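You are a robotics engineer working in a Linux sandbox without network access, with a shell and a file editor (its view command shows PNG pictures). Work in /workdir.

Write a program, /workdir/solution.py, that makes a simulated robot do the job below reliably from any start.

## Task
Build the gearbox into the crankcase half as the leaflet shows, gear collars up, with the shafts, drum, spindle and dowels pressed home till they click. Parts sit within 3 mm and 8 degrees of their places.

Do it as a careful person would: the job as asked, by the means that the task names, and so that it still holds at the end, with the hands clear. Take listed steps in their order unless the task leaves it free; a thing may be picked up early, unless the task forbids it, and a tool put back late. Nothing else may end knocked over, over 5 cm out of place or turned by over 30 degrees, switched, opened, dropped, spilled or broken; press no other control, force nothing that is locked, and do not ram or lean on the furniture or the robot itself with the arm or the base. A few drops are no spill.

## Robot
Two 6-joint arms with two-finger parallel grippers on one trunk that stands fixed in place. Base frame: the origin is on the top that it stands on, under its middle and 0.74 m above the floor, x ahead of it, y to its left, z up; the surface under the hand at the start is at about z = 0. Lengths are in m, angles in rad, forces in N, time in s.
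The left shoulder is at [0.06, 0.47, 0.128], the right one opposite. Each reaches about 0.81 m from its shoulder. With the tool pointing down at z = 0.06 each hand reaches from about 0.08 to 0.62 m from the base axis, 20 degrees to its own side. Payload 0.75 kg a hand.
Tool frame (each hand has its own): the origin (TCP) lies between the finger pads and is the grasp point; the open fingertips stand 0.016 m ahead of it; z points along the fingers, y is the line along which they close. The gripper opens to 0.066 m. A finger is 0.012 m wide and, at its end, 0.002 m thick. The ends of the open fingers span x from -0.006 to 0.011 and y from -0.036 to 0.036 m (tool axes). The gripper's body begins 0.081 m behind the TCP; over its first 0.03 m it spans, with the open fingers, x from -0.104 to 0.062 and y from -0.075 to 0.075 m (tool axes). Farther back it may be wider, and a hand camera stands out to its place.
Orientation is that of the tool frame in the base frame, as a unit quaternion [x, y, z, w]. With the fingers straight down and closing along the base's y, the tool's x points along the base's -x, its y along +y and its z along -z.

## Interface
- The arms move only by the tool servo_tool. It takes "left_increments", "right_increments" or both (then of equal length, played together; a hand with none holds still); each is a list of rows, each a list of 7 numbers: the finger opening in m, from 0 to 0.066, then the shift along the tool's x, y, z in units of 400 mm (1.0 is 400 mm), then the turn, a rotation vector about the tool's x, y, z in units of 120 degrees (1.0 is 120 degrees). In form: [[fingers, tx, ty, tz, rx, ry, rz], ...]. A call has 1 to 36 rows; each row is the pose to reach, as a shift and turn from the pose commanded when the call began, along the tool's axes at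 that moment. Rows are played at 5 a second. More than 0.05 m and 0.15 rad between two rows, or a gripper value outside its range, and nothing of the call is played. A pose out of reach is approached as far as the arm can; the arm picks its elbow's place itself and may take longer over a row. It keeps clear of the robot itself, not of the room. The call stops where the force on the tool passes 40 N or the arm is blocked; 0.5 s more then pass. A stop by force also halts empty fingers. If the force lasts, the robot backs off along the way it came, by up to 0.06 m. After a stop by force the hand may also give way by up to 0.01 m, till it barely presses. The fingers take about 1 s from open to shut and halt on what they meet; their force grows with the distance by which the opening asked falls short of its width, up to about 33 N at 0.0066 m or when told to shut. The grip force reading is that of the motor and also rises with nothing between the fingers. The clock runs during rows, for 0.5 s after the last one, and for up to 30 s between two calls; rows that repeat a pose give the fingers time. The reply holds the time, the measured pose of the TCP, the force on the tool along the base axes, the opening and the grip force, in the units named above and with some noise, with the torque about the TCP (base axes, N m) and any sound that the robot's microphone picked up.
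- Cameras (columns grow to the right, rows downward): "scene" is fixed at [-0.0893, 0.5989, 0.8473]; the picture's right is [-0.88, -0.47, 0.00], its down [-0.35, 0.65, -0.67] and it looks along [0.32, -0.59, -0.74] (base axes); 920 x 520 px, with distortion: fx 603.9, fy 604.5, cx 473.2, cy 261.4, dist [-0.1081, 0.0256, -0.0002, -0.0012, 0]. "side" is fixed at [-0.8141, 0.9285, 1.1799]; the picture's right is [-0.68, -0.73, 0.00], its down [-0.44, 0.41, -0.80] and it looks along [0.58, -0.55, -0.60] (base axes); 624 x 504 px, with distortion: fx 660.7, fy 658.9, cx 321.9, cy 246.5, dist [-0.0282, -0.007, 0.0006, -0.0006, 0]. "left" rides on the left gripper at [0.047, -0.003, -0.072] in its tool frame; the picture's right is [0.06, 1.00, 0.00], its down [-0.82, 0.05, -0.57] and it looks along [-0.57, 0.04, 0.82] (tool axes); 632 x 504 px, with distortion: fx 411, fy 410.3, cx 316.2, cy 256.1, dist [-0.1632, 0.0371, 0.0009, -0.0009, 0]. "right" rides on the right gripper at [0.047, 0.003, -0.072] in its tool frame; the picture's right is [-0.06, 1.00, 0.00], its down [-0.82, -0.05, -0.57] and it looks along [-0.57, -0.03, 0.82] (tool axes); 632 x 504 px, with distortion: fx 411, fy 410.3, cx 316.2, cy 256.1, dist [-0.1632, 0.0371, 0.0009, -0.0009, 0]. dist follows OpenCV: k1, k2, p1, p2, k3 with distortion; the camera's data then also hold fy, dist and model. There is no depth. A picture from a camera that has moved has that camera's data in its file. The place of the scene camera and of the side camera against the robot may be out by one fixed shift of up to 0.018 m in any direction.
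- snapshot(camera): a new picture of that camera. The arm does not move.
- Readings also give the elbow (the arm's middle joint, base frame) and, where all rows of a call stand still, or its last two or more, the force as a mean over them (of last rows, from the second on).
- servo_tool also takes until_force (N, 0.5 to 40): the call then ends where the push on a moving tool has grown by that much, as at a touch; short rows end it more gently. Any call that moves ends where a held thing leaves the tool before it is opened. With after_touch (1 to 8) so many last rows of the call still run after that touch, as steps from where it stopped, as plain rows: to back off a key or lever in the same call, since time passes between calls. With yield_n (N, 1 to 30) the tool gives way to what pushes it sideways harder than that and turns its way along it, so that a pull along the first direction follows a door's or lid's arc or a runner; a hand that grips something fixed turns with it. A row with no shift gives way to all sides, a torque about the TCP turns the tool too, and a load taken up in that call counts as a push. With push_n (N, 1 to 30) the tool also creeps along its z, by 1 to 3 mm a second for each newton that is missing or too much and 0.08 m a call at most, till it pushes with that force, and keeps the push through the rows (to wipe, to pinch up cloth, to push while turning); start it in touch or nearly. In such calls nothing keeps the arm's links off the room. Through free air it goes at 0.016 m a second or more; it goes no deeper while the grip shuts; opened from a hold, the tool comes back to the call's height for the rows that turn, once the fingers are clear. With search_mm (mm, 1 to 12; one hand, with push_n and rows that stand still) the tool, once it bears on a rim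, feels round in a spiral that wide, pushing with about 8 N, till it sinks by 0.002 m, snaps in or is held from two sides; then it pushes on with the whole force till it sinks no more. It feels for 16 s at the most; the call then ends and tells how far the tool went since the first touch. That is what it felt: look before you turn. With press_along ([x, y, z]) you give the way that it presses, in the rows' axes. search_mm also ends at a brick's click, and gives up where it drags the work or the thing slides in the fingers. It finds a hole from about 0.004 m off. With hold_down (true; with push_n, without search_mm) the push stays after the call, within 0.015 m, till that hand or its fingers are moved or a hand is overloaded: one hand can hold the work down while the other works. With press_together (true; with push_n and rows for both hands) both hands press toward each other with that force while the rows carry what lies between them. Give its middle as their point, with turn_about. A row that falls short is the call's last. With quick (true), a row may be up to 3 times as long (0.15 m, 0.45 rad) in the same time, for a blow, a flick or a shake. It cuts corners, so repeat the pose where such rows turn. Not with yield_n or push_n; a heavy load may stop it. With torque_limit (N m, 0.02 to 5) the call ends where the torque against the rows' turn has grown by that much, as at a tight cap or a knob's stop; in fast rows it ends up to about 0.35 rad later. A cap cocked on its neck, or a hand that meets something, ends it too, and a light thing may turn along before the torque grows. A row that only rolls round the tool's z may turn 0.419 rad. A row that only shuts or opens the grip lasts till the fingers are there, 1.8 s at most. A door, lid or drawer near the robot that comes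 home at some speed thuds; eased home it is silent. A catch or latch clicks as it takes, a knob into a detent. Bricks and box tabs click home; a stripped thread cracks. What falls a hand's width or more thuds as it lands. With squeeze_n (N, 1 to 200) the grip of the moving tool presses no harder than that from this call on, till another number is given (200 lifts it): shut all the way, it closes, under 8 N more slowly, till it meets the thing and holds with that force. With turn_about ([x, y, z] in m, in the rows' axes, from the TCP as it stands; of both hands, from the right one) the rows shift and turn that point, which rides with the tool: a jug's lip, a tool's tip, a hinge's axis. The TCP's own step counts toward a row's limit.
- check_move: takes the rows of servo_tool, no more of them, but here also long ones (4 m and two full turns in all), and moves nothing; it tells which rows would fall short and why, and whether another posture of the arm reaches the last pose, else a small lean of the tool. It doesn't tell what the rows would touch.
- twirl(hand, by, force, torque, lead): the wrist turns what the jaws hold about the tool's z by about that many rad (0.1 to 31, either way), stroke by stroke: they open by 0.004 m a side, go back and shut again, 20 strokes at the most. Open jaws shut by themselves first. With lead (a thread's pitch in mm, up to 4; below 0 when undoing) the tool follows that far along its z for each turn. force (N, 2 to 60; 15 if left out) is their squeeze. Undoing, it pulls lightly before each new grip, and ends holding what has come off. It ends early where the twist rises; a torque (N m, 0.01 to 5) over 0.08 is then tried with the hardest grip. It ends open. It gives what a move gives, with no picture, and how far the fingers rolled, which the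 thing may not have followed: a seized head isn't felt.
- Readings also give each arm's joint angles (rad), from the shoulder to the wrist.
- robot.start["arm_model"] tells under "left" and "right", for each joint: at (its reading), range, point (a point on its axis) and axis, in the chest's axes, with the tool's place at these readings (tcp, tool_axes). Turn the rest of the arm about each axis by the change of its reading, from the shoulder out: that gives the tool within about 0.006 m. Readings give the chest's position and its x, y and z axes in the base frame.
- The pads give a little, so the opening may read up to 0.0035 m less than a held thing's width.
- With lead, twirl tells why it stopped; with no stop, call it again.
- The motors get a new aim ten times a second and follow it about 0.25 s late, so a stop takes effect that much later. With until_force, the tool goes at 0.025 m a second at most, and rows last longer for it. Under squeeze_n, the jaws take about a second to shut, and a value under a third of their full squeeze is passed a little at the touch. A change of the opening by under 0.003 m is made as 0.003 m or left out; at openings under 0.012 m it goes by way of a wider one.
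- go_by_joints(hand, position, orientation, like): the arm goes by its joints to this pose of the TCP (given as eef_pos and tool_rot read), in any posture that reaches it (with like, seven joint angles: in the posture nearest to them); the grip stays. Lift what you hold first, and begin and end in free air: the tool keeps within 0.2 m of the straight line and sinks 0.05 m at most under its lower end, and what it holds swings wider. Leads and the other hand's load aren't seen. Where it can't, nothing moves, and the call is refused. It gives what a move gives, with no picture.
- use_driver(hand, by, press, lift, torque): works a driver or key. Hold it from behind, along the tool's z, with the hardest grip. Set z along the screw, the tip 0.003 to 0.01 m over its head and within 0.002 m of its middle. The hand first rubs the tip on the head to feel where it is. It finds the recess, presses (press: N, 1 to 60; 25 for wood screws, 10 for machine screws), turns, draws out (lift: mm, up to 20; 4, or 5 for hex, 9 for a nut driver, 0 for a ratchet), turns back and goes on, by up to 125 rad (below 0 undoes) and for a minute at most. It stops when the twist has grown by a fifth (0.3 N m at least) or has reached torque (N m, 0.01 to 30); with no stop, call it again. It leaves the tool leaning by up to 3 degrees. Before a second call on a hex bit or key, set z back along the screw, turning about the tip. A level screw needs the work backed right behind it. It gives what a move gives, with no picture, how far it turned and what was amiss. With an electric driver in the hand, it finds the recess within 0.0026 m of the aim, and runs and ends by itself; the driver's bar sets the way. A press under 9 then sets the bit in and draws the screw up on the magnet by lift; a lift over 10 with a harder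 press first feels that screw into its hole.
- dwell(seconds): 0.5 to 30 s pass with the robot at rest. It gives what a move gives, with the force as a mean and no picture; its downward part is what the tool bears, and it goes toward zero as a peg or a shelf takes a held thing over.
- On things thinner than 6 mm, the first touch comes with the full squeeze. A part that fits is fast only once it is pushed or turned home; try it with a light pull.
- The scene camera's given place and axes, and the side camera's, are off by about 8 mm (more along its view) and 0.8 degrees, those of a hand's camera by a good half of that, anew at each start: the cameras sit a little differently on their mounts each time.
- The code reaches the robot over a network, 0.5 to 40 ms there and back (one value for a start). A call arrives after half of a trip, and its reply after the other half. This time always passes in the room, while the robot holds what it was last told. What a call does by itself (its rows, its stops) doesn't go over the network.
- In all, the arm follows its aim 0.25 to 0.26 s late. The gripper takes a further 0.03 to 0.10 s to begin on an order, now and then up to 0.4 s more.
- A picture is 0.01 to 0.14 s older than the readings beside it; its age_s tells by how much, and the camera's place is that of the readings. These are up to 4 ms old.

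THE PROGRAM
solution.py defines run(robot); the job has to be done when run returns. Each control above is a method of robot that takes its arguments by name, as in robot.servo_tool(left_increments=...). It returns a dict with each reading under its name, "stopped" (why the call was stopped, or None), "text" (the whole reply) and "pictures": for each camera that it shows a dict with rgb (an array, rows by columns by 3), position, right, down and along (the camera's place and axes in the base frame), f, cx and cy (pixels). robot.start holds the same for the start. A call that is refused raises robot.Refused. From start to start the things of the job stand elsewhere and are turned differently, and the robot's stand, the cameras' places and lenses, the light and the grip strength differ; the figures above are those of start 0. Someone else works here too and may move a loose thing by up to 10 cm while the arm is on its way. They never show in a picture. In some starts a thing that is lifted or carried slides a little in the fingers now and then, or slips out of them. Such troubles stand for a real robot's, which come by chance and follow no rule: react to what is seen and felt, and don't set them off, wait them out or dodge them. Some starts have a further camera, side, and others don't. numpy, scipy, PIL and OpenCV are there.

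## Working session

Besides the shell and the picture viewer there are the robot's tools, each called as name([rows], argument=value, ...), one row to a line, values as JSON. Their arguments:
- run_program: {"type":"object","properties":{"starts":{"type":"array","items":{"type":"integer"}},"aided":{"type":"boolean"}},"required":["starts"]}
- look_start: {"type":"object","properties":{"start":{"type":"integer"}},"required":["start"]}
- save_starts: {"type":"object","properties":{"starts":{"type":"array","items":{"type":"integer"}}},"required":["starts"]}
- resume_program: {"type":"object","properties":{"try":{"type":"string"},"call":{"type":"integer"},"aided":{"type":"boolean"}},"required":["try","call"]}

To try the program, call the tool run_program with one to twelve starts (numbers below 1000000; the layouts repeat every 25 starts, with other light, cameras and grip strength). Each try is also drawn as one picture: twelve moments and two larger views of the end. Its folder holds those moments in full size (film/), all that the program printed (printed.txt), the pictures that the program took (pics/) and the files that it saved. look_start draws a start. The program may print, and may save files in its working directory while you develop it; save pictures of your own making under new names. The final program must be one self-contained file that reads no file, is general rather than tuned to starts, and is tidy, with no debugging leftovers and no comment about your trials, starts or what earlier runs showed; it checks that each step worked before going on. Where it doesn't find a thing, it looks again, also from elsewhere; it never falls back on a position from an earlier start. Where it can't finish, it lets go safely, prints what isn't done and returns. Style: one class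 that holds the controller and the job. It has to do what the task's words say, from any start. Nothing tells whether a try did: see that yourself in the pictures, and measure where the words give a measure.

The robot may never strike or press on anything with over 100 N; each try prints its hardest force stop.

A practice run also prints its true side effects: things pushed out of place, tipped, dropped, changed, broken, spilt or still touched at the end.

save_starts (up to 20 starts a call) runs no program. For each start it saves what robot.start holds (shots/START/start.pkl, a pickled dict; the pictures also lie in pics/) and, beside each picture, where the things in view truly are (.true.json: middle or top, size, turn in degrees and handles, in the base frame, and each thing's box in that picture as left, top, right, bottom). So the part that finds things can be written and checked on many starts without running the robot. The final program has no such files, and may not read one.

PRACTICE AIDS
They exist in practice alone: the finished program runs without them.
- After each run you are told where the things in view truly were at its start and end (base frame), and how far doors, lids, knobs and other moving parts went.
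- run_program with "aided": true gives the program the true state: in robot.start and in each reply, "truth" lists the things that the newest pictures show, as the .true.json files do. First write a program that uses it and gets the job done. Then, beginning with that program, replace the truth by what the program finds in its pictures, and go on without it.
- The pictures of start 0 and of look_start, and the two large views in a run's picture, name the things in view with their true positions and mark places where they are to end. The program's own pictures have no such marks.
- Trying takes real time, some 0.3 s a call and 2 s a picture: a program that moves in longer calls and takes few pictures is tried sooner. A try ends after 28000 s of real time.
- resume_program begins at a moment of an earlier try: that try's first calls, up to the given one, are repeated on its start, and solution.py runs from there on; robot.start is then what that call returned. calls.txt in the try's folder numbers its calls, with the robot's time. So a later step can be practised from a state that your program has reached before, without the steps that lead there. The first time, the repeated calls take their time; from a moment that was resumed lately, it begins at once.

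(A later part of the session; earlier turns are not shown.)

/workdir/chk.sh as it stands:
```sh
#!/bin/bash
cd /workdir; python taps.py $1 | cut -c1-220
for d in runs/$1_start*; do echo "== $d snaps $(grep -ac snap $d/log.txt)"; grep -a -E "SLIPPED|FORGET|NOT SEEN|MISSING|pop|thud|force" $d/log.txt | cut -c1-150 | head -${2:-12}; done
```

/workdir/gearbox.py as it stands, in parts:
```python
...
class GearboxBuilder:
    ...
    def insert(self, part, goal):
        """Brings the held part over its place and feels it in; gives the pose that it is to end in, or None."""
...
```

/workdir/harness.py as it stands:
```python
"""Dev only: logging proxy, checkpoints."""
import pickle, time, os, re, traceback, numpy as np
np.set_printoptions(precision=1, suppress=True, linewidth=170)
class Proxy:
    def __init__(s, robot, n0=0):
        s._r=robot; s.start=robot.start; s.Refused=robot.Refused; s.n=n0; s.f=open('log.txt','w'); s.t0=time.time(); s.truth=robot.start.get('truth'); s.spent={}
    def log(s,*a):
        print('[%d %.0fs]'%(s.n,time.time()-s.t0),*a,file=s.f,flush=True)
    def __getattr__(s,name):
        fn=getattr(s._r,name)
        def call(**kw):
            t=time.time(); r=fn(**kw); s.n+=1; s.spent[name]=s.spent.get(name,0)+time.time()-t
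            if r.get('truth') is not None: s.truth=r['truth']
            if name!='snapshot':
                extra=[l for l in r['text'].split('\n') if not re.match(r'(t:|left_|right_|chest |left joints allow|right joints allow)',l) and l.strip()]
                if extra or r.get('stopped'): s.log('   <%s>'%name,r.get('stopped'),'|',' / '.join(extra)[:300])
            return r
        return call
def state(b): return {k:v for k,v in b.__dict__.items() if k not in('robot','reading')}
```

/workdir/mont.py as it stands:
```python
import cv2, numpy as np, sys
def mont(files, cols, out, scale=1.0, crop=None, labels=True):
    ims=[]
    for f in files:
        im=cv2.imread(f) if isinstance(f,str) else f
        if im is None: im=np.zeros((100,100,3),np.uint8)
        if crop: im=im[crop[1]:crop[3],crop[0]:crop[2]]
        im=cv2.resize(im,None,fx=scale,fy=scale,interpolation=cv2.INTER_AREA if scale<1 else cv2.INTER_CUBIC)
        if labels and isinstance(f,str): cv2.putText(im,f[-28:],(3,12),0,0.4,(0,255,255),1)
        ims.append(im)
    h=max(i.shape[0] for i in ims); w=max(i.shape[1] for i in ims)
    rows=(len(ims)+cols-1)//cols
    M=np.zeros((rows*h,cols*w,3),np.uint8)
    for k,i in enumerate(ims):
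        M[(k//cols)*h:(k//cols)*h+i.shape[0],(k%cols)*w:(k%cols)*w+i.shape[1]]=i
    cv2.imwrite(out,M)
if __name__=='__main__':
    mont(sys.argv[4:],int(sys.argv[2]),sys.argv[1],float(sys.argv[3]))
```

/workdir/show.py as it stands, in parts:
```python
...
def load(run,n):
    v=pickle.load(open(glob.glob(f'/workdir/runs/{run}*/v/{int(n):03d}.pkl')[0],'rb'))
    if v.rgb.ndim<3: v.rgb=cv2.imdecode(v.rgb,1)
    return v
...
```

run_program(starts=[282,283,284,285,286,287])

```text
start 282: the program ran to its end; ended at 2034 s after 1071 calls; force stops 1, the hardest at 40 N; side effects: none; picture: runs/062_start282/film.png
truly, at the start (base frame, m): largest countershaft gear middle [0.228, -0.274, 0.008], turned -101.0 degrees; large countershaft gear middle [0.328, -0.31, 0.008], turned -46.0 degrees; small countershaft gear middle [0.211, -0.154, 0.008], turned -91.0 degrees; smallest countershaft gear middle [0.349, -0.214, 0.007], turned 118.0 degrees; small mainshaft gear middle [0.349, 0.237, 0.008], turned 74.0 degrees; medium mainshaft gear middle [0.595, 0.254, 0.008], turned 16.0 degrees; large mainshaft gear middle [0.262, 0.139, 0.007], turned -82.0 degrees; kick pinion middle [0.318, 0.343, 0.005], turned -36.0 degrees; shift fork middle [0.075, 0.166, 0.008], turned 20.0 degrees; shift fork middle [0.516, -0.056, 0.008], turned 15.0 degrees; thrust washer middle [0.47, -0.249, 0.025], turned -59.0 degrees; thrust washer middle [0.499, -0.297, 0.025], turned -59.0 degrees; oil strainer middle [0.463, -0.327, 0.033], turned -59.0 degrees; mainshaft middle [0.468, 0.335, 0.051], turned -100.0 degrees; countershaft middle [0.46, 0.286, 0.051], turned -100.0 degrees; shift drum middle [0.285, 0.26, 0.015], turned 55.0 degrees
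truly, at the end (base frame, m): largest countershaft gear middle [0.375, -0.04, 0.048], turned 135.0 degrees; large countershaft gear middle [0.375, -0.04, 0.064], turned 135.0 degrees; small countershaft gear middle [0.375, -0.04, 0.08], turned 161.0 degrees; smallest countershaft gear middle [0.375, -0.04, 0.095], turned -103.0 degrees; small mainshaft gear middle [0.375, 0.0, 0.064], turned -68.0 degrees; medium mainshaft gear middle [0.375, 0.0, 0.08], turned -16.0 degrees; large mainshaft gear middle [0.375, 0.0, 0.095], turned 26.0 degrees; kick pinion middle [0.351, -0.077, 0.05], turned -92.0 degrees; shift fork middle [0.394, -0.01, 0.09], turned 151.0 degrees; shift fork middle [0.394, -0.029, 0.074], turned -150.0 degrees; thrust washer middle [0.375, 0.0, 0.102], turned -9.0 degrees; thrust washer middle [0.375, -0.04, 0.102], turned -10.0 degrees; oil strainer middle [0.332, 0.022, 0.044], turned -89.0 degrees; mainshaft middle [0.375, 0.0, 0.073], turned 138.0 degrees; countershaft middle [0.375, -0.04, 0.073], turned 152.0 degrees; shift drum middle [0.438, -0.02, 0.068], turned 57.0 degrees
The gearbox is built.

start 283: the program ran to its end; ended at 1875 s after 987 calls; force stops 0; side effects: none; picture: runs/062_start283/film.png
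truly, at the start (base frame, m): largest countershaft gear middle [0.201, -0.053, 0.008], turned -20.0 degrees; large countershaft gear middle [0.152, -0.151, 0.008], turned -160.0 degrees; small countershaft gear middle [0.178, -0.352, 0.008], turned -29.0 degrees; smallest countershaft gear middle [0.227, 0.071, 0.007], turned -176.0 degrees; small mainshaft gear middle [0.17, 0.254, 0.008], turned 75.0 degrees; medium mainshaft gear middle [0.344, 0.261, 0.008], turned 92.0 degrees; large mainshaft gear middle [0.266, 0.157, 0.007], turned -134.0 degrees; kick pinion middle [0.485, 0.222, 0.005], turned -160.0 degrees; shift fork middle [0.297, 0.354, 0.008], turned -121.0 degrees; shift fork middle [0.114, 0.076, 0.008], turned 168.0 degrees; thrust washer middle [0.474, -0.267, 0.025], turned -72.0 degrees; thrust washer middle [0.491, -0.32, 0.025], turned -72.0 degrees; oil strainer middle [0.45, -0.342, 0.033], turned -72.0 degrees; mainshaft middle [0.41, 0.348, 0.051], turned -87.0 degrees; countershaft middle [0.413, 0.299, 0.051], turned -87.0 degrees; shift drum middle [0.058, 0.28, 0.015], turned 12.0 degrees
truly, at the end (base frame, m): largest countershaft gear middle [0.375, -0.04, 0.048], turned -90.0 degrees; large countershaft gear middle [0.375, -0.04, 0.064], turned 101.0 degrees; small countershaft gear middle [0.375, -0.04, 0.08], turned -166.0 degrees; smallest countershaft gear middle [0.375, -0.04, 0.095], turned 165.0 degrees; small mainshaft gear middle [0.375, 0.0, 0.064], turned -131.0 degrees; medium mainshaft gear middle [0.375, 0.0, 0.08], turned -87.0 degrees; large mainshaft gear middle [0.375, 0.0, 0.095], turned -32.0 degrees; kick pinion middle [0.351, -0.078, 0.05], turned -121.0 degrees; shift fork middle [0.394, -0.03,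 0.074], turned -151.0 degrees; shift fork middle [0.394, -0.01, 0.09], turned 150.0 degrees; thrust washer middle [0.375, 0.0, 0.102], turned -8.0 degrees; thrust washer middle [0.375, -0.04, 0.102], turned -20.0 degrees; oil strainer middle [0.332, 0.022, 0.044], turned -90.0 degrees; mainshaft middle [0.375, 0.0, 0.073], turned 105.0 degrees; countershaft middle [0.375, -0.04, 0.073], turned 152.0 degrees; shift drum middle [0.438, -0.02, 0.068], turned 47.0 degrees
The gearbox is built.

start 284: the program ran to its end; ended at 1911 s after 956 calls; force stops 0; side effects: none; picture: runs/062_start284/film.png
truly, at the start (base frame, m): largest countershaft gear middle [0.288, -0.306, 0.008], turned -44.0 degrees; large countershaft gear middle [0.427, -0.411, 0.008], turned -96.0 degrees; small countershaft gear middle [0.202, -0.145, 0.008], turned -171.0 degrees; smallest countershaft gear middle [0.473, -0.079, 0.007], turned 40.0 degrees; small mainshaft gear middle [0.222, 0.051, 0.008], turned 73.0 degrees; medium mainshaft gear middle [0.097, -0.021, 0.008], turned -45.0 degrees; large mainshaft gear middle [0.291, 0.31, 0.007], turned 94.0 degrees; kick pinion middle [0.476, 0.085, 0.005], turned 120.0 degrees; shift fork middle [0.587, 0.272, 0.008], turned 63.0 degrees; shift fork middle [0.082, 0.15, 0.008], turned 168.0 degrees; thrust washer middle [0.45, -0.216, 0.025], turned -92.0 degrees; thrust washer middle [0.448, -0.272, 0.025], turned -92.0 degrees; oil strainer middle [0.401, -0.278, 0.033], turned -92.0 degrees; mainshaft middle [0.384, 0.338, 0.051], turned -79.0 degrees; countershaft middle [0.394, 0.289, 0.051], turned -79.0 degrees; shift drum middle [0.514, 0.0, 0.015], turned 178.0 degrees
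truly, at the end (base frame, m): largest countershaft gear middle [0.325, -0.04, 0.048], turned -141.0 degrees; large countershaft gear middle [0.325, -0.04, 0.064], turned 82.0 degrees; small countershaft gear middle [0.325, -0.04, 0.08], turned 110.0 degrees; small mainshaft gear middle [0.325, 0.0, 0.064], turned -167.0 degrees; medium mainshaft gear middle [0.325, 0.0, 0.08], turned 67.0 degrees; large mainshaft gear middle [0.325, 0.0, 0.095], turned -75.0 degrees; kick pinion middle [0.301, -0.077, 0.05], turned 42.0 degrees; shift fork middle [0.344, -0.03, 0.074], turned -150.0 degrees; shift fork middle [0.344, -0.01, 0.09], turned 150.0 degrees; thrust washer middle [0.325, 0.0, 0.102], turned -21.0 degrees; thrust washer middle [0.325, -0.04, 0.102], turned -10.0 degrees; oil strainer middle [0.282, 0.022, 0.044], turned 91.0 degrees; mainshaft middle [0.325, 0.0, 0.073], turned 99.0 degrees; countershaft middle [0.325, -0.04, 0.073], turned 137.0 degrees; shift drum middle [0.388, -0.02, 0.068], turned -41.0 degrees; kick spindle middle [0.301, -0.078, 0.08], turned 161.0 degrees
Looking for the largest countershaft gear again.
Looking for the shift drum again.
The gearbox is built.

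start 285: the program ran to its end; ended at 1922 s after 1055 calls; force stops 0; side effects: none; picture: runs/062_start285/film.png
truly, at the start (base frame, m): largest countershaft gear middle [0.364, -0.177, 0.008], turned 79.0 degrees; large countershaft gear middle [0.149, -0.071, 0.008], turned -116.0 degrees; small countershaft gear middle [0.22, -0.266, 0.008], turned 157.0 degrees; smallest countershaft gear middle [0.227, 0.053, 0.007], turned -28.0 degrees; small mainshaft gear middle [0.598, 0.296, 0.008], turned 10.0 degrees; medium mainshaft gear middle [0.535, 0.109, 0.008], turned -11.0 degrees; large mainshaft gear middle [0.261, -0.171, 0.007], turned -56.0 degrees; kick pinion middle [0.207, 0.411, 0.005], turned 139.0 degrees; shift fork middle [0.273, 0.163, 0.008], turned 45.0 degrees; shift fork middle [0.106, 0.088, 0.008], turned -132.0 degrees; thrust washer middle [0.528, -0.245, 0.025], turned -93.0 degrees; thrust washer middle [0.526, -0.301, 0.025], turned -93.0 degrees; oil strainer middle [0.479, -0.306, 0.033], turned -93.0 degrees; mainshaft middle [0.506, 0.359, 0.051], turned -97.0 degrees; countershaft middle [0.499, 0.31, 0.051], turned -97.0 degrees; shift drum middle [0.229, 0.272, 0.015], turned -18.0 degrees
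truly, at the end (base frame, m): largest countershaft gear middle [0.375, -0.04, 0.048], turned 60.0 degrees; large countershaft gear middle [0.375, -0.04, 0.064], turned 174.0 degrees; small countershaft gear middle [0.375, -0.04, 0.08], turned -32.0 degrees; smallest countershaft gear middle [0.375, -0.04, 0.095], turned -69.0 degrees; small mainshaft gear middle [0.375, 0.0, 0.064], turned -50.0 degrees; medium mainshaft gear middle [0.375, 0.0, 0.08], turned -50.0 degrees; large mainshaft gear middle [0.375, 0.0, 0.095], turned -140.0 degrees; kick pinion middle [0.351, -0.078, 0.05], turned 48.0 degrees; shift fork middle [0.394, -0.01, 0.09], turned 150.0 degrees; shift fork middle [0.394, -0.03, 0.074], turned -150.0 degrees; thrust washer middle [0.375, 0.0, 0.102], turned -39.0 degrees; thrust washer middle [0.375, -0.04, 0.102], turned -23.0 degrees; oil strainer middle [0.332, 0.022, 0.044], turned -89.0 degrees; mainshaft middle [0.375, 0.0, 0.073], turned 152.0 degrees; countershaft middle [0.375, -0.04, 0.073], turned 161.0 degrees; shift drum middle [0.438, -0.02, 0.068], turned 60.0 degrees
The largest countershaft gear has slipped from the fingers.
Looking for the largest countershaft gear again.
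Looking for the large countershaft gear again.
The gearbox is built.

start 286: the program ran to its end; ended at 1870 s after 960 calls; force stops 0; side effects: none; picture: runs/062_start286/film.png
truly, at the start (base frame, m): largest countershaft gear middle [0.172, -0.093, 0.008], turned -121.0 degrees; large countershaft gear middle [0.466, -0.156, 0.008], turned -60.0 degrees; small countershaft gear middle [0.208, -0.23, 0.008], turned 78.0 degrees; smallest countershaft gear middle [0.25, -0.297, 0.007], turned -171.0 degrees; small mainshaft gear middle [0.418, 0.237, 0.008], turned 7.0 degrees; medium mainshaft gear middle [0.34, 0.324, 0.008], turned 66.0 degrees; large mainshaft gear middle [0.132, 0.191, 0.007], turned -149.0 degrees; kick pinion middle [0.363, 0.125, 0.005], turned -150.0 degrees; shift fork middle [0.052, 0.24, 0.008], turned -69.0 degrees; shift fork middle [0.172, 0.08, 0.008], turned 119.0 degrees; thrust washer middle [0.445, -0.287, 0.025], turned -94.0 degrees; thrust washer middle [0.441, -0.343, 0.025], turned -94.0 degrees; oil strainer middle [0.395, -0.348, 0.033], turned -94.0 degrees; mainshaft middle [0.472, 0.324, 0.051], turned -87.0 degrees; countershaft middle [0.475, 0.274, 0.051], turned -87.0 degrees; shift drum middle [0.264, 0.231, 0.015], turned 81.0 degrees
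truly, at the end (base frame, m): largest countershaft gear middle [0.325, -0.09, 0.048], turned 168.0 degrees; large countershaft gear middle [0.325, -0.09, 0.064], turned 26.0 degrees; small countershaft gear middle [0.325, -0.09, 0.08], turned -63.0 degrees; smallest countershaft gear middle [0.325, -0.09, 0.095], turned -7.0 degrees; small mainshaft gear middle [0.325, -0.05, 0.064], turned -76.0 degrees; medium mainshaft gear middle [0.325, -0.05, 0.08], turned -116.0 degrees; large mainshaft gear middle [0.325, -0.05, 0.095], turned -38.0 degrees; kick pinion middle [0.301, -0.128, 0.05], turned -160.0 degrees; shift fork middle [0.344, -0.08, 0.074], turned -149.0 degrees; shift fork middle [0.344, -0.061, 0.09], turned 151.0 degrees; thrust washer middle [0.325, -0.05, 0.102], turned 29.0 degrees; thrust washer middle [0.325, -0.09, 0.102], turned 180.0 degrees; oil strainer middle [0.282, -0.028, 0.044], turned 90.0 degrees; mainshaft middle [0.325, -0.05, 0.073], turned 151.0 degrees; countershaft middle [0.325, -0.09, 0.073], turned 150.0 degrees; shift drum middle [0.388, -0.07, 0.068], turned 57.0 degrees
The large countershaft gear has slipped from the fingers.
Looking for the large countershaft gear again.
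The gearbox is built.

start 287: the program ran to its end; ended at 2177 s after 670 calls; force stops 1, the hardest at 43 N; side effects: none; picture: runs/062_start287/film.png
truly, at the start (base frame, m): largest countershaft gear middle [0.319, -0.406, 0.008], turned 95.0 degrees; large countershaft gear middle [0.228, -0.281, 0.008], turned 120.0 degrees; small countershaft gear middle [0.159, -0.176, 0.008], turned -156.0 degrees; smallest countershaft gear middle [0.182, -0.045, 0.007], turned 29.0 degrees; small mainshaft gear middle [0.188, 0.032, 0.008], turned -39.0 degrees; medium mainshaft gear middle [0.379, 0.168, 0.008], turned -9.0 degrees; large mainshaft gear middle [0.165, 0.235, 0.007], turned -78.0 degrees; kick pinion middle [0.541, 0.151, 0.005], turned 8.0 degrees; shift fork middle [0.454, 0.013, 0.008], turned 81.0 degrees; shift fork middle [0.533, 0.266, 0.008], turned 21.0 degrees; thrust washer middle [0.445, -0.344, 0.025], turned -88.0 degrees; thrust washer middle [0.447, -0.4, 0.025], turned -88.0 degrees; oil strainer middle [0.401, -0.41, 0.033], turned -88.0 degrees; mainshaft middle [0.435, 0.245, 0.051], turned -90.0 degrees; countershaft middle [0.435, 0.195, 0.051], turned -90.0 degrees; shift drum middle [0.288, 0.12, 0.015], turned -103.0 degrees
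truly, at the end (base frame, m): largest countershaft gear middle [0.319, -0.406, 0.008], turned 95.0 degrees; large countershaft gear middle [0.228, -0.281, 0.008], turned 120.0 degrees; small countershaft gear middle [0.159, -0.176, 0.008], turned -156.0 degrees; smallest countershaft gear middle [0.182, -0.045, 0.007], turned 29.0 degrees; small mainshaft gear middle [0.188, 0.032, 0.008], turned -39.0 degrees; medium mainshaft gear middle [0.379, 0.168, 0.008], turned -9.0 degrees; large mainshaft gear middle [0.165, 0.235, 0.007], turned -78.0 degrees; kick pinion middle [0.541, 0.151, 0.005], turned 8.0 degrees; shift fork middle [0.454, 0.013, 0.008], turned 81.0 degrees; shift fork middle [0.533, 0.266, 0.008], turned 21.0 degrees; thrust washer middle [0.445, -0.344, 0.025], turned -88.0 degrees; thrust washer middle [0.447, -0.4, 0.025], turned -88.0 degrees; oil strainer middle [0.401, -0.41, 0.033], turned -88.0 degrees; mainshaft middle [0.434, 0.245, 0.051], turned -90.0 degrees; countershaft middle [0.432, 0.189, 0.051], turned -78.0 degrees; shift drum middle [0.288, 0.12, 0.015], turned -103.0 degrees
The countershaft has slipped from the fingers.
Looking for the countershaft again.
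Looking for the countershaft again.
Looking for the countershaft again.
Looking for the countershaft again.
Looking for the countershaft again.
Looking for the countershaft again.
Looking for the countershaft again.
Looking for the countershaft again.
Looking for the countershaft again.
Looking for the countershaft again.
Looking for the countershaft again.
Looking for the countershaft again.
Looking for the countershaft again.
Looking for the countershaft again.
Not built in: countershaft, mainshaft, largest countershaft gear, small mainshaft gear, large countershaft gear, shift fork, medium mainshaft gear, small countershaft gear, shift fork, large mainshaft gear, smallest countershaft gear, thrust washer, thrust washer, kick spindle, shift drum, kick pinion, oil strainer, case dowel, case dowel
```

```bash
cd /workdir && ./chk.sh 062
```

```text
062_start282 CS1. MS1. g1. g1. g1. FK1 FK1 FK1. g1. g1. FK1. g1. g1. W1. W1. SP1. DR1. PI1 PI1. ST1. DO1pp! DO1 DO1p. DO1 DO1pp DO1 DO1p. L0 [1071 1757s
062_start283 CS1. MS1. g1. g1. g1. FK1. g1. g1. FK1. g1. g1. W1. W1. SP1. DR1. PI1 PI1. ST1. DO1 DO1 DO3pp DO1 DO1p. DO3p. L0 [985 1684s
062_start284 CS1. MS1. g0F g1. g1. g1. FK1 FK1. g1. g1. FK1. g1. g1. W1. W1. SP1. DR1 DR0F DR1. PI1. ST1. DO1 DO1pp. DO1pp DO1 DO1p. L0 [954 1683s
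062_start285 L3 CS1. MS1. g0!SF g1. g1. g0F g1. FK1. g1. g1. FK1. g1. g1. W1. W1. SP7. DR1. PI1 PI1. ST1. DO2p. DO1pp DO1 DO4p. L0 [1053 1623s
062_start286 CS1. MS1. g1. g1. g0!SF g1. FK1 FK1. g1. g1. FK1. g1. g1. W1. W1. SP1. DR1. PI1. ST2. DO1pp DO1 DO1p. DO1pp DO1 DO1p. L0 [958 1621s
062_start287 L6 CS0!SF L9 CS0F L17 CS0F L27 CS0F CS0F CS0F L15 CS0F L28 CS0F L17 CS0F L22 CS0!F L18 CS0F L27 CS0F L26 CS0F L3 CS0F FAILED L0 [670 1826s
== runs/062_start282 snaps 6
[844 1316s]    <servo_tool> stopped in row 6 (right hand): the force on the tool passed its limit at 40 N (the readings are from after the stop); the 
== runs/062_start283 snaps 6
== runs/062_start284 snaps 6
[141 249s]    rest moved [0. 0. 0.] rot [-0.  0.  0.] tilt 0.0 found 0.00  MISSING
[144 251s] FORGET largest countershaft gear
[630 1087s]    rest moved [0. 0. 0.] rot [ 0. -0.  0.] tilt 90.0 found 0.13  MISSING
[633 1089s] FORGET shift drum
[709 1246s]    seat moved [ 0.1  0.  -0.3] rot [-2.4  2.   0.1] tilt 3.0 found 0.10  drop 16.9 -> NOT SEEN
== runs/062_start285 snaps 6
[149 258s] SLIPPED largest countershaft gear width 0.0 at [ 368.6 -179.3  133.8]
[150 258s] FORGET largest countershaft gear
[227 362s]    rest moved [0. 0. 0.] rot [ 0.  0. -0.] tilt 0.0 found 0.03  MISSING
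[230 364s] FORGET large countershaft gear
== runs/062_start286 snaps 6
[221 344s] SLIPPED large countershaft gear width 0.0 at [ 457.8 -156.1  121.6]
[222 345s] FORGET large countershaft gear
== runs/062_start287 snaps 0
[89 177s] SLIPPED countershaft width 0.0 at [439.9 198.  175. ]
[89 177s] FORGET countershaft
[110 253s]    rest moved [0. 0. 0.] rot [ 0.  0. -0.] tilt 103.5 found 0.09  MISSING
[113 255s] FORGET countershaft
[157 373s]    rest moved [0. 0. 0.] rot [0. 0. 0.] tilt 0.0 found 0.19  MISSING
[160 375s] FORGET countershaft
[235 559s]    rest moved [0. 0. 0.] rot [-0.  0. -0.] tilt 105.6 found 0.14  MISSING
[238 561s] FORGET countershaft
[245 592s]    rest moved [0. 0. 0.] rot [-0.  0.  0.] tilt 108.0 found 0.13  MISSING
[248 593s] FORGET countershaft
[265 621s] FORGET countershaft
[303 768s] FORGET countershaft
```

```bash
cd /workdir && grep -an "" runs/062_start287/log.txt | sed -n 1,140p | cut -c1-220 | sed 's/  */ /g'
```

```text
1:[64 131s] look_down 412.0 -92.0 250 right missing ['shift fork']
2:[66 136s] look_down 312.0 24.0 250 right missing ['shift fork']
3:[68 141s] look_down 400.0 -4.0 250 right missing ['shift fork']
4:[70 147s] look_down 34.0 -334.0 250 right missing ['shift fork']
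5:[73 152s] look_down 252.0 350.0 250 left missing ['shift fork']
6:[75 158s] look_down 422.0 404.0 250 left missing ['shift fork']
7:[75 162s] == checkpoint 0
8:[75 163s] plan countershaft [441. 198.7 50. ] axis [0. 0. 1.] cost 4.6 left (20, 40) risk 0 to [ 333.7 -137.3 28.4] 1s
9:[77 167s] rest moved [ 0.2 -0.2 -0.9] rot [-0. -0. -0.] tilt 0.0 found 0.84 
10:[79 169s] rest moved [-0.6 -0.5 -0.1] rot [0.1 0. 0.1] tilt 0.0 found 0.68 
11:[80 170s] fingers 27 -> 27.0 tool moved [-0.2 0.4 -1.1]
12:[85 172s] close_in 5 -> [ 0.3 -0.1 -0.1]
13:[86 173s] fingers 0 -> 13.8 tool moved [ 0.4 0.2 -0.7]
14:[88 175s] held moved [0.3 0.8 0.2] rot [ 0.2 -0.3 -0. ] tilt 0.2 found 0.73 w 13.8
15:[89 177s] <servo_tool> stopped in row 5 (left hand): the held thing left the tool; the commanded pose is now the measured one | stopped in row 5 (left hand): the held thing left the tool; the commanded pose is now 
16:[89 177s] SLIPPED countershaft width 0.0 at [439.9 198. 175. ]
17:[89 177s] FORGET countershaft
18:[91 181s] look_down 440.0 198.0 250 left missing ['countershaft']
19:[93 187s] look_down 444.0 104.0 250 left missing ['countershaft']
20:[95 194s] look_down 538.0 232.0 250 left missing ['countershaft']
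21:[97 202s] look_down 340.0 230.0 250 left missing ['countershaft']
22:[99 211s] look_down 616.0 462.0 250 left missing ['countershaft']
23:[101 214s] look_down 712.0 176.0 250 left missing ['countershaft']
24:[103 217s] look_down 720.0 316.0 250 left missing ['countershaft']
25:[105 221s] look_down 228.0 512.0 250 left missing ['countershaft']
26:[107 229s] look_down 524.0 122.0 250 left missing ['countershaft']
27:[107 246s] plan countershaft [412.7 286.7 17. ] axis [-0.5 0.8 -0.2] cost 8.9 left (-54, -10) risk 0 to [189.9 182.8 7.3] 13s
28:[110 253s] rest moved [0. 0. 0.] rot [ 0. 0. -0.] tilt 103.5 found 0.09 MISSING
29:[111 253s] fingers 27 -> 27.0 tool moved [-0.1 -0.3 -0.5]
30:[112 254s] fingers 27 -> 27.0 tool moved [ 0. 0.2 -0.2]
31:[113 255s] FORGET countershaft
32:[115 257s] look_down 412.0 286.0 250 left missing ['countershaft']
33:[117 263s] look_down 456.0 372.0 250 left missing ['countershaft']
34:[119 271s] look_down 310.0 306.0 250 left missing ['countershaft']
35:[121 279s] look_down 484.0 210.0 250 left missing ['countershaft']
36:[123 284s] look_down 380.0 396.0 250 left missing ['countershaft']
37:[125 292s] look_down 40.0 352.0 250 left missing ['countershaft']
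38:[127 297s] look_down 624.0 528.0 250 left missing ['countershaft']
39:[129 302s] look_down 520.0 320.0 250 left missing ['countershaft']
40:[134 312s] look_down 706.0 -340.0 250 right missing ['countershaft']
41:[138 318s] look_down 10.0 90.0 250 left missing ['countershaft']
42:[141 323s] look_down 176.0 -426.0 250 right missing ['countershaft']
43:[144 332s] look_down 680.0 -516.0 250 right missing ['countershaft']
44:[146 335s] look_down 170.0 -524.0 250 right missing ['countershaft']
45:[149 340s] look_down 412.0 286.0 290 left missing ['countershaft']
46:[151 346s] look_down 356.0 168.0 290 left missing ['countershaft']
47:[153 357s] look_down 308.0 426.0 290 left missing ['countershaft']
48:[155 366s] look_down 592.0 266.0 290 left missing ['countershaft']
49:[155 369s] plan countershaft [439.1 200.2 50. ] axis [0. 0. 1.] cost 4.6 left (20, 40) risk 0 to [ 333.7 -137.3 28.4] 1s
50:[157 373s] rest moved [0. 0. 0.] rot [0. 0. 0.] tilt 0.0 found 0.19 MISSING
51:[158 374s] fingers 27 -> 27.0 tool moved [ 0.3 0.2 -1.3]
52:[159 374s] fingers 27 -> 27.0 tool moved [-0.2 0.1 -0.2]
53:[160 375s] FORGET countershaft
54:[162 379s] look_down 440.0 200.0 250 left missing ['countershaft']
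55:[164 385s] look_down 442.0 104.0 250 left missing ['countershaft']
56:[166 391s] look_down 406.0 -14.0 250 left missing ['countershaft']
57:[168 397s] look_down 672.0 164.0 250 left missing ['countershaft']
58:[170 401s] look_down 202.0 82.0 250 left missing ['countershaft']
59:[172 406s] look_down 668.0 390.0 250 left missing ['countershaft']
60:[176 414s] look_down 430.0 -138.0 250 right missing ['countershaft']
61:[179 425s] look_down 94.0 254.0 250 left missing ['countershaft']
62:[182 430s] look_down 152.0 -32.0 250 right missing ['countershaft']
63:[185 438s] look_down 532.0 222.0 250 left missing ['countershaft']
64:[187 445s] look_down 204.0 476.0 250 left missing ['countershaft']
65:[190 455s] look_down 138.0 -174.0 250 right missing ['countershaft']
66:[193 465s] look_down 680.0 512.0 250 left missing ['countershaft']
67:[196 471s] look_down 72.0 30.0 250 left missing ['countershaft']
68:[199 476s] look_down 230.0 -274.0 250 right missing ['countershaft']
69:[202 484s] look_down 634.0 -372.0 250 right missing ['countershaft']
70:[205 491s] look_down 54.0 -260.0 250 right missing ['countershaft']
71:[208 496s] look_down 108.0 166.0 250 left missing ['countershaft']
72:[210 501s] look_down 718.0 224.0 250 left missing ['countershaft']
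73:[214 506s] look_down 346.0 -474.0 250 right missing ['countershaft']
74:[216 512s] look_down 660.0 -488.0 250 right missing ['countershaft']
75:[218 516s] look_down 210.0 -482.0 250 right missing ['countershaft']
76:[221 522s] look_down 398.0 512.0 250 left missing ['countershaft']
77:[224 530s] look_down 506.0 -160.0 250 right missing ['countershaft']
78:[227 538s] look_down 16.0 332.0 250 left missing ['countershaft']
79:[230 542s] look_down 116.0 -346.0 250 right missing ['countershaft']
80:[233 548s] look_down 526.0 122.0 250 left missing ['countershaft']
81:[233 553s] plan countershaft [405.9 208.4 18.6] axis [-0.9 0.3 -0.3] cost 6.2 left (-21, 55) risk 0 to [ 333.7 -137.3 28.4] 1s
82:[235 559s] rest moved [0. 0. 0.] rot [-0. 0. -0.] tilt 105.6 found 0.14 MISSING
83:[236 560s] fingers 27 -> 27.0 tool moved [-0.5 -0.4 -0.6]
84:[237 560s] fingers 27 -> 27.0 tool moved [-0.1 0.1 -0.2]
85:[238 561s] FORGET countershaft
86:[240 563s] look_down 406.0 208.0 250 left missing ['countershaft']
87:[242 570s] look_down 456.0 128.0 250 left missing ['countershaft']
88:[242 583s] plan countershaft [434.1 283.1 19.8] axis [-0.2 0.9 -0.3] cost 6.4 left (-77, 0) risk 0 to [189.8 182.8 7.2] 9s
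89:[245 592s] rest moved [0. 0. 0.] rot [-0. 0. 0.] tilt 108.0 found 0.13 MISSING
90:[246 592s] fingers 27 -> 27.0 tool moved [-0. 0.6 -1.4]
91:[247 592s] fingers 27 -> 27.0 tool moved [-0.1 0.1 -0.1]
92:[248 593s] FORGET countershaft
93:[250 595s] look_down 434.0 284.0 250 left missing ['countershaft']
94:[252 600s] look_down 476.0 370.0 250 left missing ['countershaft']
95:[252 610s] plan countershaft [428.6 164.9 24. ] axis [-0.3 -1. -0. ] cost 9.0 left (-107, 15) risk 0 to [197.4 183.9 7.3] 7s
96:[254 614s] rest moved [ 2.7 1. -1.4] rot [0.1 1.8 0.5] tilt 91.9 found 0.28 
97:[256 616s] rest moved [-1. 0.2 3.1] rot [-0.6 1.4 -1.9] tilt 93.3 found 0.45 
98:[257 617s] fingers 27 -> 27.0 tool moved [-0.5 0.1 -1.2]
99:[262 619s] close_in 5 -> [-0.2 -0.4 -0.1]
100:[263 619s] fingers 0 -> 0.0 tool moved [ 0.1 -0.4 0.2]
101:[264 620s] fingers 27 -> 27.0 tool moved [-0.1 -0.1 -0.1]
102:[265 621s] FORGET countershaft
103:[267 624s] look_down 432.0 166.0 250 left missing ['countershaft']
104:[269 630s] look_down 354.0 216.0 250 left missing ['countershaft']
105:[271 636s] look_down 442.0 72.0 250 left missing ['countershaft']
106:[273 640s] look_down 482.0 264.0 250 left missing ['countershaft']
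107:[275 647s] look_down 328.0 322.0 250 left missing ['countershaft']
108:[279 661s] look_down 720.0 -344.0 250 right missing ['countershaft']
109:[283 667s] look_down 544.0 318.0 250 left missing ['countershaft']
110:[286 674s] look_down 18.0 -178.0 250 right missing ['countershaft']
111:[289 680s] look_down 602.0 532.0 250 left missing ['countershaft']
112:[291 691s] look_down 8.0 264.0 250 left missing ['countershaft']
113:[293 697s] look_down 432.0 166.0 290 left missing ['countershaft']
114:[295 704s] look_down 436.0 42.0 290 left missing ['countershaft']
115:[297 709s] look_down 284.0 236.0 290 left missing ['countershaft']
116:[299 721s] look_down 576.0 216.0 290 left missing ['countershaft']
117:[303 733s] look_down 432.0 -96.0 290 right missing ['countershaft']
118:[303 768s] plan countershaft [ 258.6 -115.2 14.9] axis [-0. -1. -0.] cost inf 30s
119:[303 768s] FORGET countershaft
120:[305 775s] look_down 258.0 -116.0 250 right missing ['countershaft']
121:[308 785s] look_down 162.0 -26.0 250 right missing ['countershaft']
122:[310 795s] look_down 436.0 -256.0 250 right missing ['countershaft']
123:[313 803s] look_down 86.0 70.0 250 left missing ['countershaft']
124:[316 808s] look_down 186.0 -354.0 250 right missing ['countershaft']
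125:[318 812s] look_down 324.0 -428.0 250 right missing ['countershaft']
126:[320 818s] look_down 38.0 -308.0 250 right missing ['countershaft']
127:[323 824s] look_down 98.0 196.0 250 left missing ['countershaft']
128:[326 830s] look_down 32.0 -62.0 250 right missing ['countershaft']
129:[329 838s] look_down 638.0 -476.0 250 right missing ['countershaft']
130:[332 843s] look_down 266.0 362.0 250 left missing ['countershaft']
131:[334 863s] look_down 36.0 304.0 250 left missing ['countershaft']
132:[337 870s] look_down 646.0 340.0 250 left missing ['countershaft']
133:[342 884s] look_down 702.0 -362.0 250 right missing ['countershaft']
134:[346 896s] look_down 694.0 142.0 250 left missing ['countershaft']
135:[348 900s] look_down 206.0 492.0 250 left missing ['countershaft']
136:[350 909s] look_down 638.0 474.0 250 left missing ['countershaft']
137:[354 918s] look_down 342.0 -520.0 250 right missing ['countershaft']
138:[356 924s] look_down 502.0 -224.0 250 right missing ['countershaft']
139:[358 930s] look_down 14.0 -220.0 250 right missing ['countershaft']
140:[360 934s] look_down 238.0 -430.0 250 right missing ['countershaft']
```

```bash
cd /workdir && cat ov.py | head -50; ls runs/062_start287/pics | grep png | sed -n 30,90p | tr '\n' ' '; cat exp.py | head -150
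```

```text
"""Dev: overlays (red expected, green fitted). usage: ov.py run n n n..."""
from show import *
ims=[]
for n in sys.argv[2:]:
    v=prep(load(sys.argv[1],n)); ims.append(overlay(v,MODELS[v.name],[v.expect,v.fitted],400,text=f'{n} {v.tag} {v.name}'))
mont(ims,4,'/workdir/tmp/m.png')
072_right.png 075_right.png 077_right.png 080_right.png 083_right.png 085_right.png 088_right.png 090_right.png 094_left.png 096_left.png 099_left.png 101_left.png 111_left.png 114_left.png 117_left.png 119_left.png 122_left.png 124_left.png 127_left.png 129_left.png 131_left.png 134_left.png 138_left.png 143_left.png 146_left.png 148_left.png 150_left.png 153_left.png 155_left.png 157_left.png 160_left.png 166_right.png 170_left.png 174_right.png 177_right.png 179_right.png 183_left.png 185_left.png 187_left.png 190_left.png 192_left.png 197_left.png 200_left.png 202_left.png 204_left.png 206_left.png 209_left.png 213_right.png 217_left.png 220_right.png 223_left.png 226_left.png 229_right.png 232_left.png 236_left.png 239_right.png 242_right.png 246_right.png 249_left.png 251_left.png 256_right.png from gearbox import *
from harness import *
import gearbox,sys
def hl(T):
    h=np.arctan2(-T[0,1],T[1,1]); return round(h/DEG),round(np.arctan2(T[0,2]*np.cos(h)+T[1,2]*np.sin(h),-T[2,2])/DEG)
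FIT=[]; _fit=gearbox.fit_part
def _f(*a,**k):
    r=_fit(*a,**k); FIT.append((a[2],*r)); del FIT[:-3]; return r
gearbox.fit_part=_f
DROPS={}
class Exp(GearboxBuilder):
    def log(s,*a): s.robot.log(*a)
    def keep(s,view,tag,part,before,after,extra=''):
        v=Record(**{k:x for k,x in vars(view).items() if k not in('channels','edges','hidden','tints')}); v.tag=tag; v.n=s.robot.n; v.name=part.name; v.expect=before; v.fitted=after
        v.rgb=cv2.imencode('.jpg',v.rgb,[1,97])[1]
        c=carry(after,part.model.middle); d=twist_of(inverse(view.tool)@after@inverse(before)@view.tool); msg=''
        ts=[t for t in s.robot.truth or [] if t['name']==part.name]
        if ts:
            t=min(ts,key=lambda t:np.linalg.norm(1000*np.array(t['centre'])-c)); msg='truth-fit %s tilt %s yaw %.0f'%(1000*np.array(t['centre'])-c,t['tilt'],t['yaw'])
        s.log('  ',tag,'moved',after[:3,3]-before[:3,3],'rot',d[3:]/DEG,'tilt %.1f'%(np.arccos(after[2,2].clip(-1,1))/DEG),'found %.2f'%FIT[-1][2],msg,extra)
        os.makedirs('v',exist_ok=True); pickle.dump(v,open('v/%03d.pkl'%v.n,'wb'))
    def refit_resting(s,v,p,*a):
        b=p.pose; r=super().refit_resting(v,p,*a); s.keep(v,'rest',p,b,p.pose,'MISSING'*int(r==np.inf)); return r
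    def refit_held(s,v,p):
        g=p.grip; r=super().refit_held(v,p); s.keep(v,'held',p,v.tool@inverse(g),v.tool@inverse(p.grip),'w %.1f'%v.width); return r
    def find_on_post(s,v,p):
        r=super().find_on_post(v,p); s.keep(v,'seat',p,*FIT[-1][:2],'drop %.1f -> '%p.drop+('NOT SEEN' if r is None else 'up %.1f'%(r[2,3]-p.pose[2,3]))); return r
    def touch_down(s,h,pt,place):
        s.aim=place; r=super().touch_down(h,pt,place); s.log('   TAP',s.robot.n-s.n_in,'to',carry(s.tool(h),pt)-place,'q2 %.2f'%s.joints(h)[2]); return r
    def lean_on(s,h,pt,f):
        r=super().lean_on(h,pt,f)
        if f: s.log('     lean',f,r-getattr(s,'aim',0),'F',np.round(s.reading.get(h+'_mean force',s.reading[h+'_wrist_force'])))
        return r
    def lower(s,h,pt,bottom,f):
        n=s.robot.n; r=super().lower(h,pt,bottom,f); s.log('   lower',s.robot.n-n,'to %.1f'%bottom,'got %.1f'%r); return r
    def send(s,h,poses,way,hold=1,touching=False):
        a=s.joints(h); l=s.lead[h].copy(); c=s.command(h)
        try: return super().send(h,poses,way,hold,touching)
        finally:
            with open('sends.pkl','ab') as f: pickle.dump((s.robot.n,h,a,l,c,poses[-1],way,s.joints(h),touching,bool(s.reading['stopped'] or s.fell_short()),s.held is not None,sys._getframe(1).f_code.co_name),f)
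    def recover(s):
        s.log('SLIPPED',s.held.name,'width',s.width(s.held.hand),'at',s.tool(s.held.hand)[:3,3]); super().recover()
    def forget(s,p,**k):
        s.log('FORGET',p.name); super().forget(p,**k)
    def build_in(s,part):
        k=[p is part for p in s.parts].index(True); checkpoint(s,k); s.k=k; r=super().build_in(part); s.log('STAGE',k,part.name,'done' if r else 'FAILED'); return r
    def pick(s,part,plan):
        r=super().pick(part,plan)
        if r and DROPS.get(s.k) and DROPS[s.k][-1]!='T':
            h=DROPS[s.k].pop(); h,tilt=h if isinstance(h,tuple) else (h,0); hand=part.hand
            s.glide(hand,within_reach(hand,shift(z=h-25)@s.tool(hand)),16)
            if tilt:
                T=s.tool(hand); c=T[:3,3]; opts=[shift(*c)@turn(turn(Z*a)[:3,0]*tilt*DEG)@shift(*-c)@T for a in np.arange(0,6.28,.4)]
                s.glide(hand,min(opts,key=lambda P:s.stance_cost(hand,P,(30,),0,part)+abs(s.joints_for(hand,P)-s.joints(hand)).sum()),16)
            s.drop_now(part,(h,tilt))
        return r
    def drop_now(s,part,why):
        s.log('FORCED DROP',why); s.set_fingers(part.hand,min(66,part.width+14)); s.set_fingers(part.hand,0); raise InterruptedError()
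    def hover(s,part,pose):
        if DROPS.get(s.k): DROPS[s.k].pop(); s.drop_now(part,'over target')
        return super().hover(part,pose)
    def drift(s,v,p):
        r=super().drift(v,p); s.log('   drift',r,'%.2f'%FIT[-1][2]); return r
    def plan_stage(s,part):
        t=time.time(); p=super().plan_stage(part)
        s.log('plan',part.name,carry(part.pose,part.model.middle),'axis',part.pose[:3,2],'cost %.1f'%p.cost,*([p.hand,hl(p.stance),"risk %.0f"%p.risk,'to',p.goal.pose[:3,3]] if p.cost<np.inf else []),'%.0fs'%(time.time()-t)); return p
    def look_at(s,place,*a):
        v=super().look_at(place,*a); x,y=np.round(place[:2])
        if a:
            s.log('look_down',x,y,*a,v and v.hand,'missing',[p.name for p in s.parts if p.pose is None])
            if v:
                os.makedirs('v',exist_ok=True); w=Record(**{k:x for k,x in vars(v).items() if k!='channels'},tag='search',n=s.robot.n); w.rgb=cv2.imencode('.jpg',v.rgb,[1,97])[1]; pickle.dump(w,open('v/%03d.pkl'%w.n,'wb'))
        return v
    def map_bench(s,views):
        pickle.dump(([Record(**{k:x for k,x in vars(v).items() if k!='channels'}) for v in views],s.case,s.offsets,s.mount),open('survey.pkl','wb')); super().map_bench(views)
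    def close_in(s,h,pt,place,*a,**k):
        n=s.robot.n; r=super().close_in(h,pt,place,*a,**k); e=carry(s.tool(h),pt)-place; s.n_in=s.robot.n
        if not a[1:] or a[1]!=2.0: s.log('   close_in',s.robot.n-n,'->',e)
        return r
    def set_fingers(s,h,o):
        T=s.tool(h); super().set_fingers(h,o); s.log('   fingers %.0f -> %.1f'%(o,s.width(h)),'tool moved',s.tool(h)[:3,3]-T[:3,3])
def checkpoint(b,k):
    pickle.dump((k,b.robot.n,state(b)),open('ck%02d.pkl'%k,'wb')); b.log('== checkpoint',k)
def boot(robot,cls,ck=None):
    if ck:
        k,n,st=pickle.load(open('/workdir/runs/'+ck,'rb')); b=cls(Proxy(robot,n)); b.__dict__.update(st)
        for p in b.parts: p.model=MODELS[p.name]; p.solids=p.model.solids; p.stage=p.__dict__.get('stage')
        return b,k
    return cls(Proxy(robot)),None

def main(robot,ck=None,stages=None,cls=Exp):
    b,k=boot(robot,cls,ck)
    try:
        if k is None and stages is None: return b.run()
        if k is None:
            b.survey(b.calibrate()); b.log('case',b.case[:3,3])
            b.search(lambda: any(p.pose is None for p in b.parts),b.case[:3,3]*[1,1,0])
        for k in stages or range(k,len(STAGES)):
            if not b.build_in(b.parts[k]):
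                print('FAILED',k,STAGES[k].name)
                if not DROPS: break
    except Exception:
        b.log(traceback.format_exc()); print(traceback.format_exc()[-600:])
class GiveUp(Exception): pass
class Limited(Exp):
    def look_at(s,*a):
        s.looks=getattr(s,'looks',-99)+1
        if s.looks>14: raise GiveUp()
        v=super().look_at(*a)
        if getattr(s,'k',None) is not None:
            s.log('   TRUTH',[(np.round(1000*np.array(t['centre'])),t.get('tilt')) for t in s.robot.truth or [] if t['name']==s.parts[s.k].name])
        return v
    def build_in(s,part):
        s.looks=0
        try: return super().build_in(part)
        except GiveUp:
            s.log('STAGE',s.k,part.name,'FAILED'); part.built=True; part.pose=s.case@part.stage.seat; s.unchecked=s.unchecked&False; s.share_out(); return False
```

```bash
cd /workdir && python - <<'EOF'
import pickle, cv2, numpy as np, sys
sys.path.insert(0, '.')
ims=[]
for n in (79, 88, 91, 93, 95, 157):
    v=pickle.load(open(f'runs/062_start287/v/{n:03d}.pkl','rb'))
    im=cv2.imdecode(v.rgb,1)[:,:,::-1].copy(); cv2.putText(im,f'{n} {v.tag}',(5,20),0,0.7,(0,255,255),2); ims.append(im)
cv2.imwrite('tmp/m.png',np.vstack([np.hstack(ims[:3]),np.hstack(ims[3:])]))
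EOF
cat show.py | head -40
```

```text
"""Dev: montage of saved views. usage: show.py run n n n..."""
import sys,glob,pickle
from gearbox import *
from mont import mont
def load(run,n):
    v=pickle.load(open(glob.glob(f'/workdir/runs/{run}*/v/{int(n):03d}.pkl')[0],'rb'))
    if v.rgb.ndim<3: v.rgb=cv2.imdecode(v.rgb,1)
    return v
def bright(v): return (255*(v.rgb[...,::-1]/255.)**.75).astype(np.uint8).copy()
def overlay(v,shape,poses,size=320,scale=1.5,text=''):
    pts=[project(v,carry(T,visible_edges(v,shape,T,1.)[0])) for T in poses]
    allp=np.concatenate(pts); c=(allp.min(0)+allp.max(0))/2 if len(allp) else np.array([316,200.])
    if len(allp): scale=min(4,size/(np.ptp(allp,axis=0).max()+30))
    M=np.array([[scale,0,size/2-c[0]*scale],[0,scale,size/2-c[1]*scale]]); im=cv2.warpAffine(bright(v),M,(size,size),flags=cv2.INTER_CUBIC)
    for p,col in zip(pts[::-1],((0,255,0),(0,0,255),(255,0,0))):
        for q in p*scale+M[:,2]: cv2.circle(im,tuple((q*16).round().astype(int)),8,col,-1,cv2.LINE_AA,4)
    cv2.putText(im,text,(3,14),0,.45,(0,255,255),1); return im
def prep(v): v.channels=colour_channels(v.rgb); return v
if __name__=='__main__':
    ims=[]
    for n in sys.argv[2:]:
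        v=load(sys.argv[1],n); im=bright(v); cv2.putText(im,f'{n} {v.tag}',(3,14),0,.5,(0,255,255),1); ims.append(im)
    mont(ims,3,'/workdir/tmp/m.png')
```

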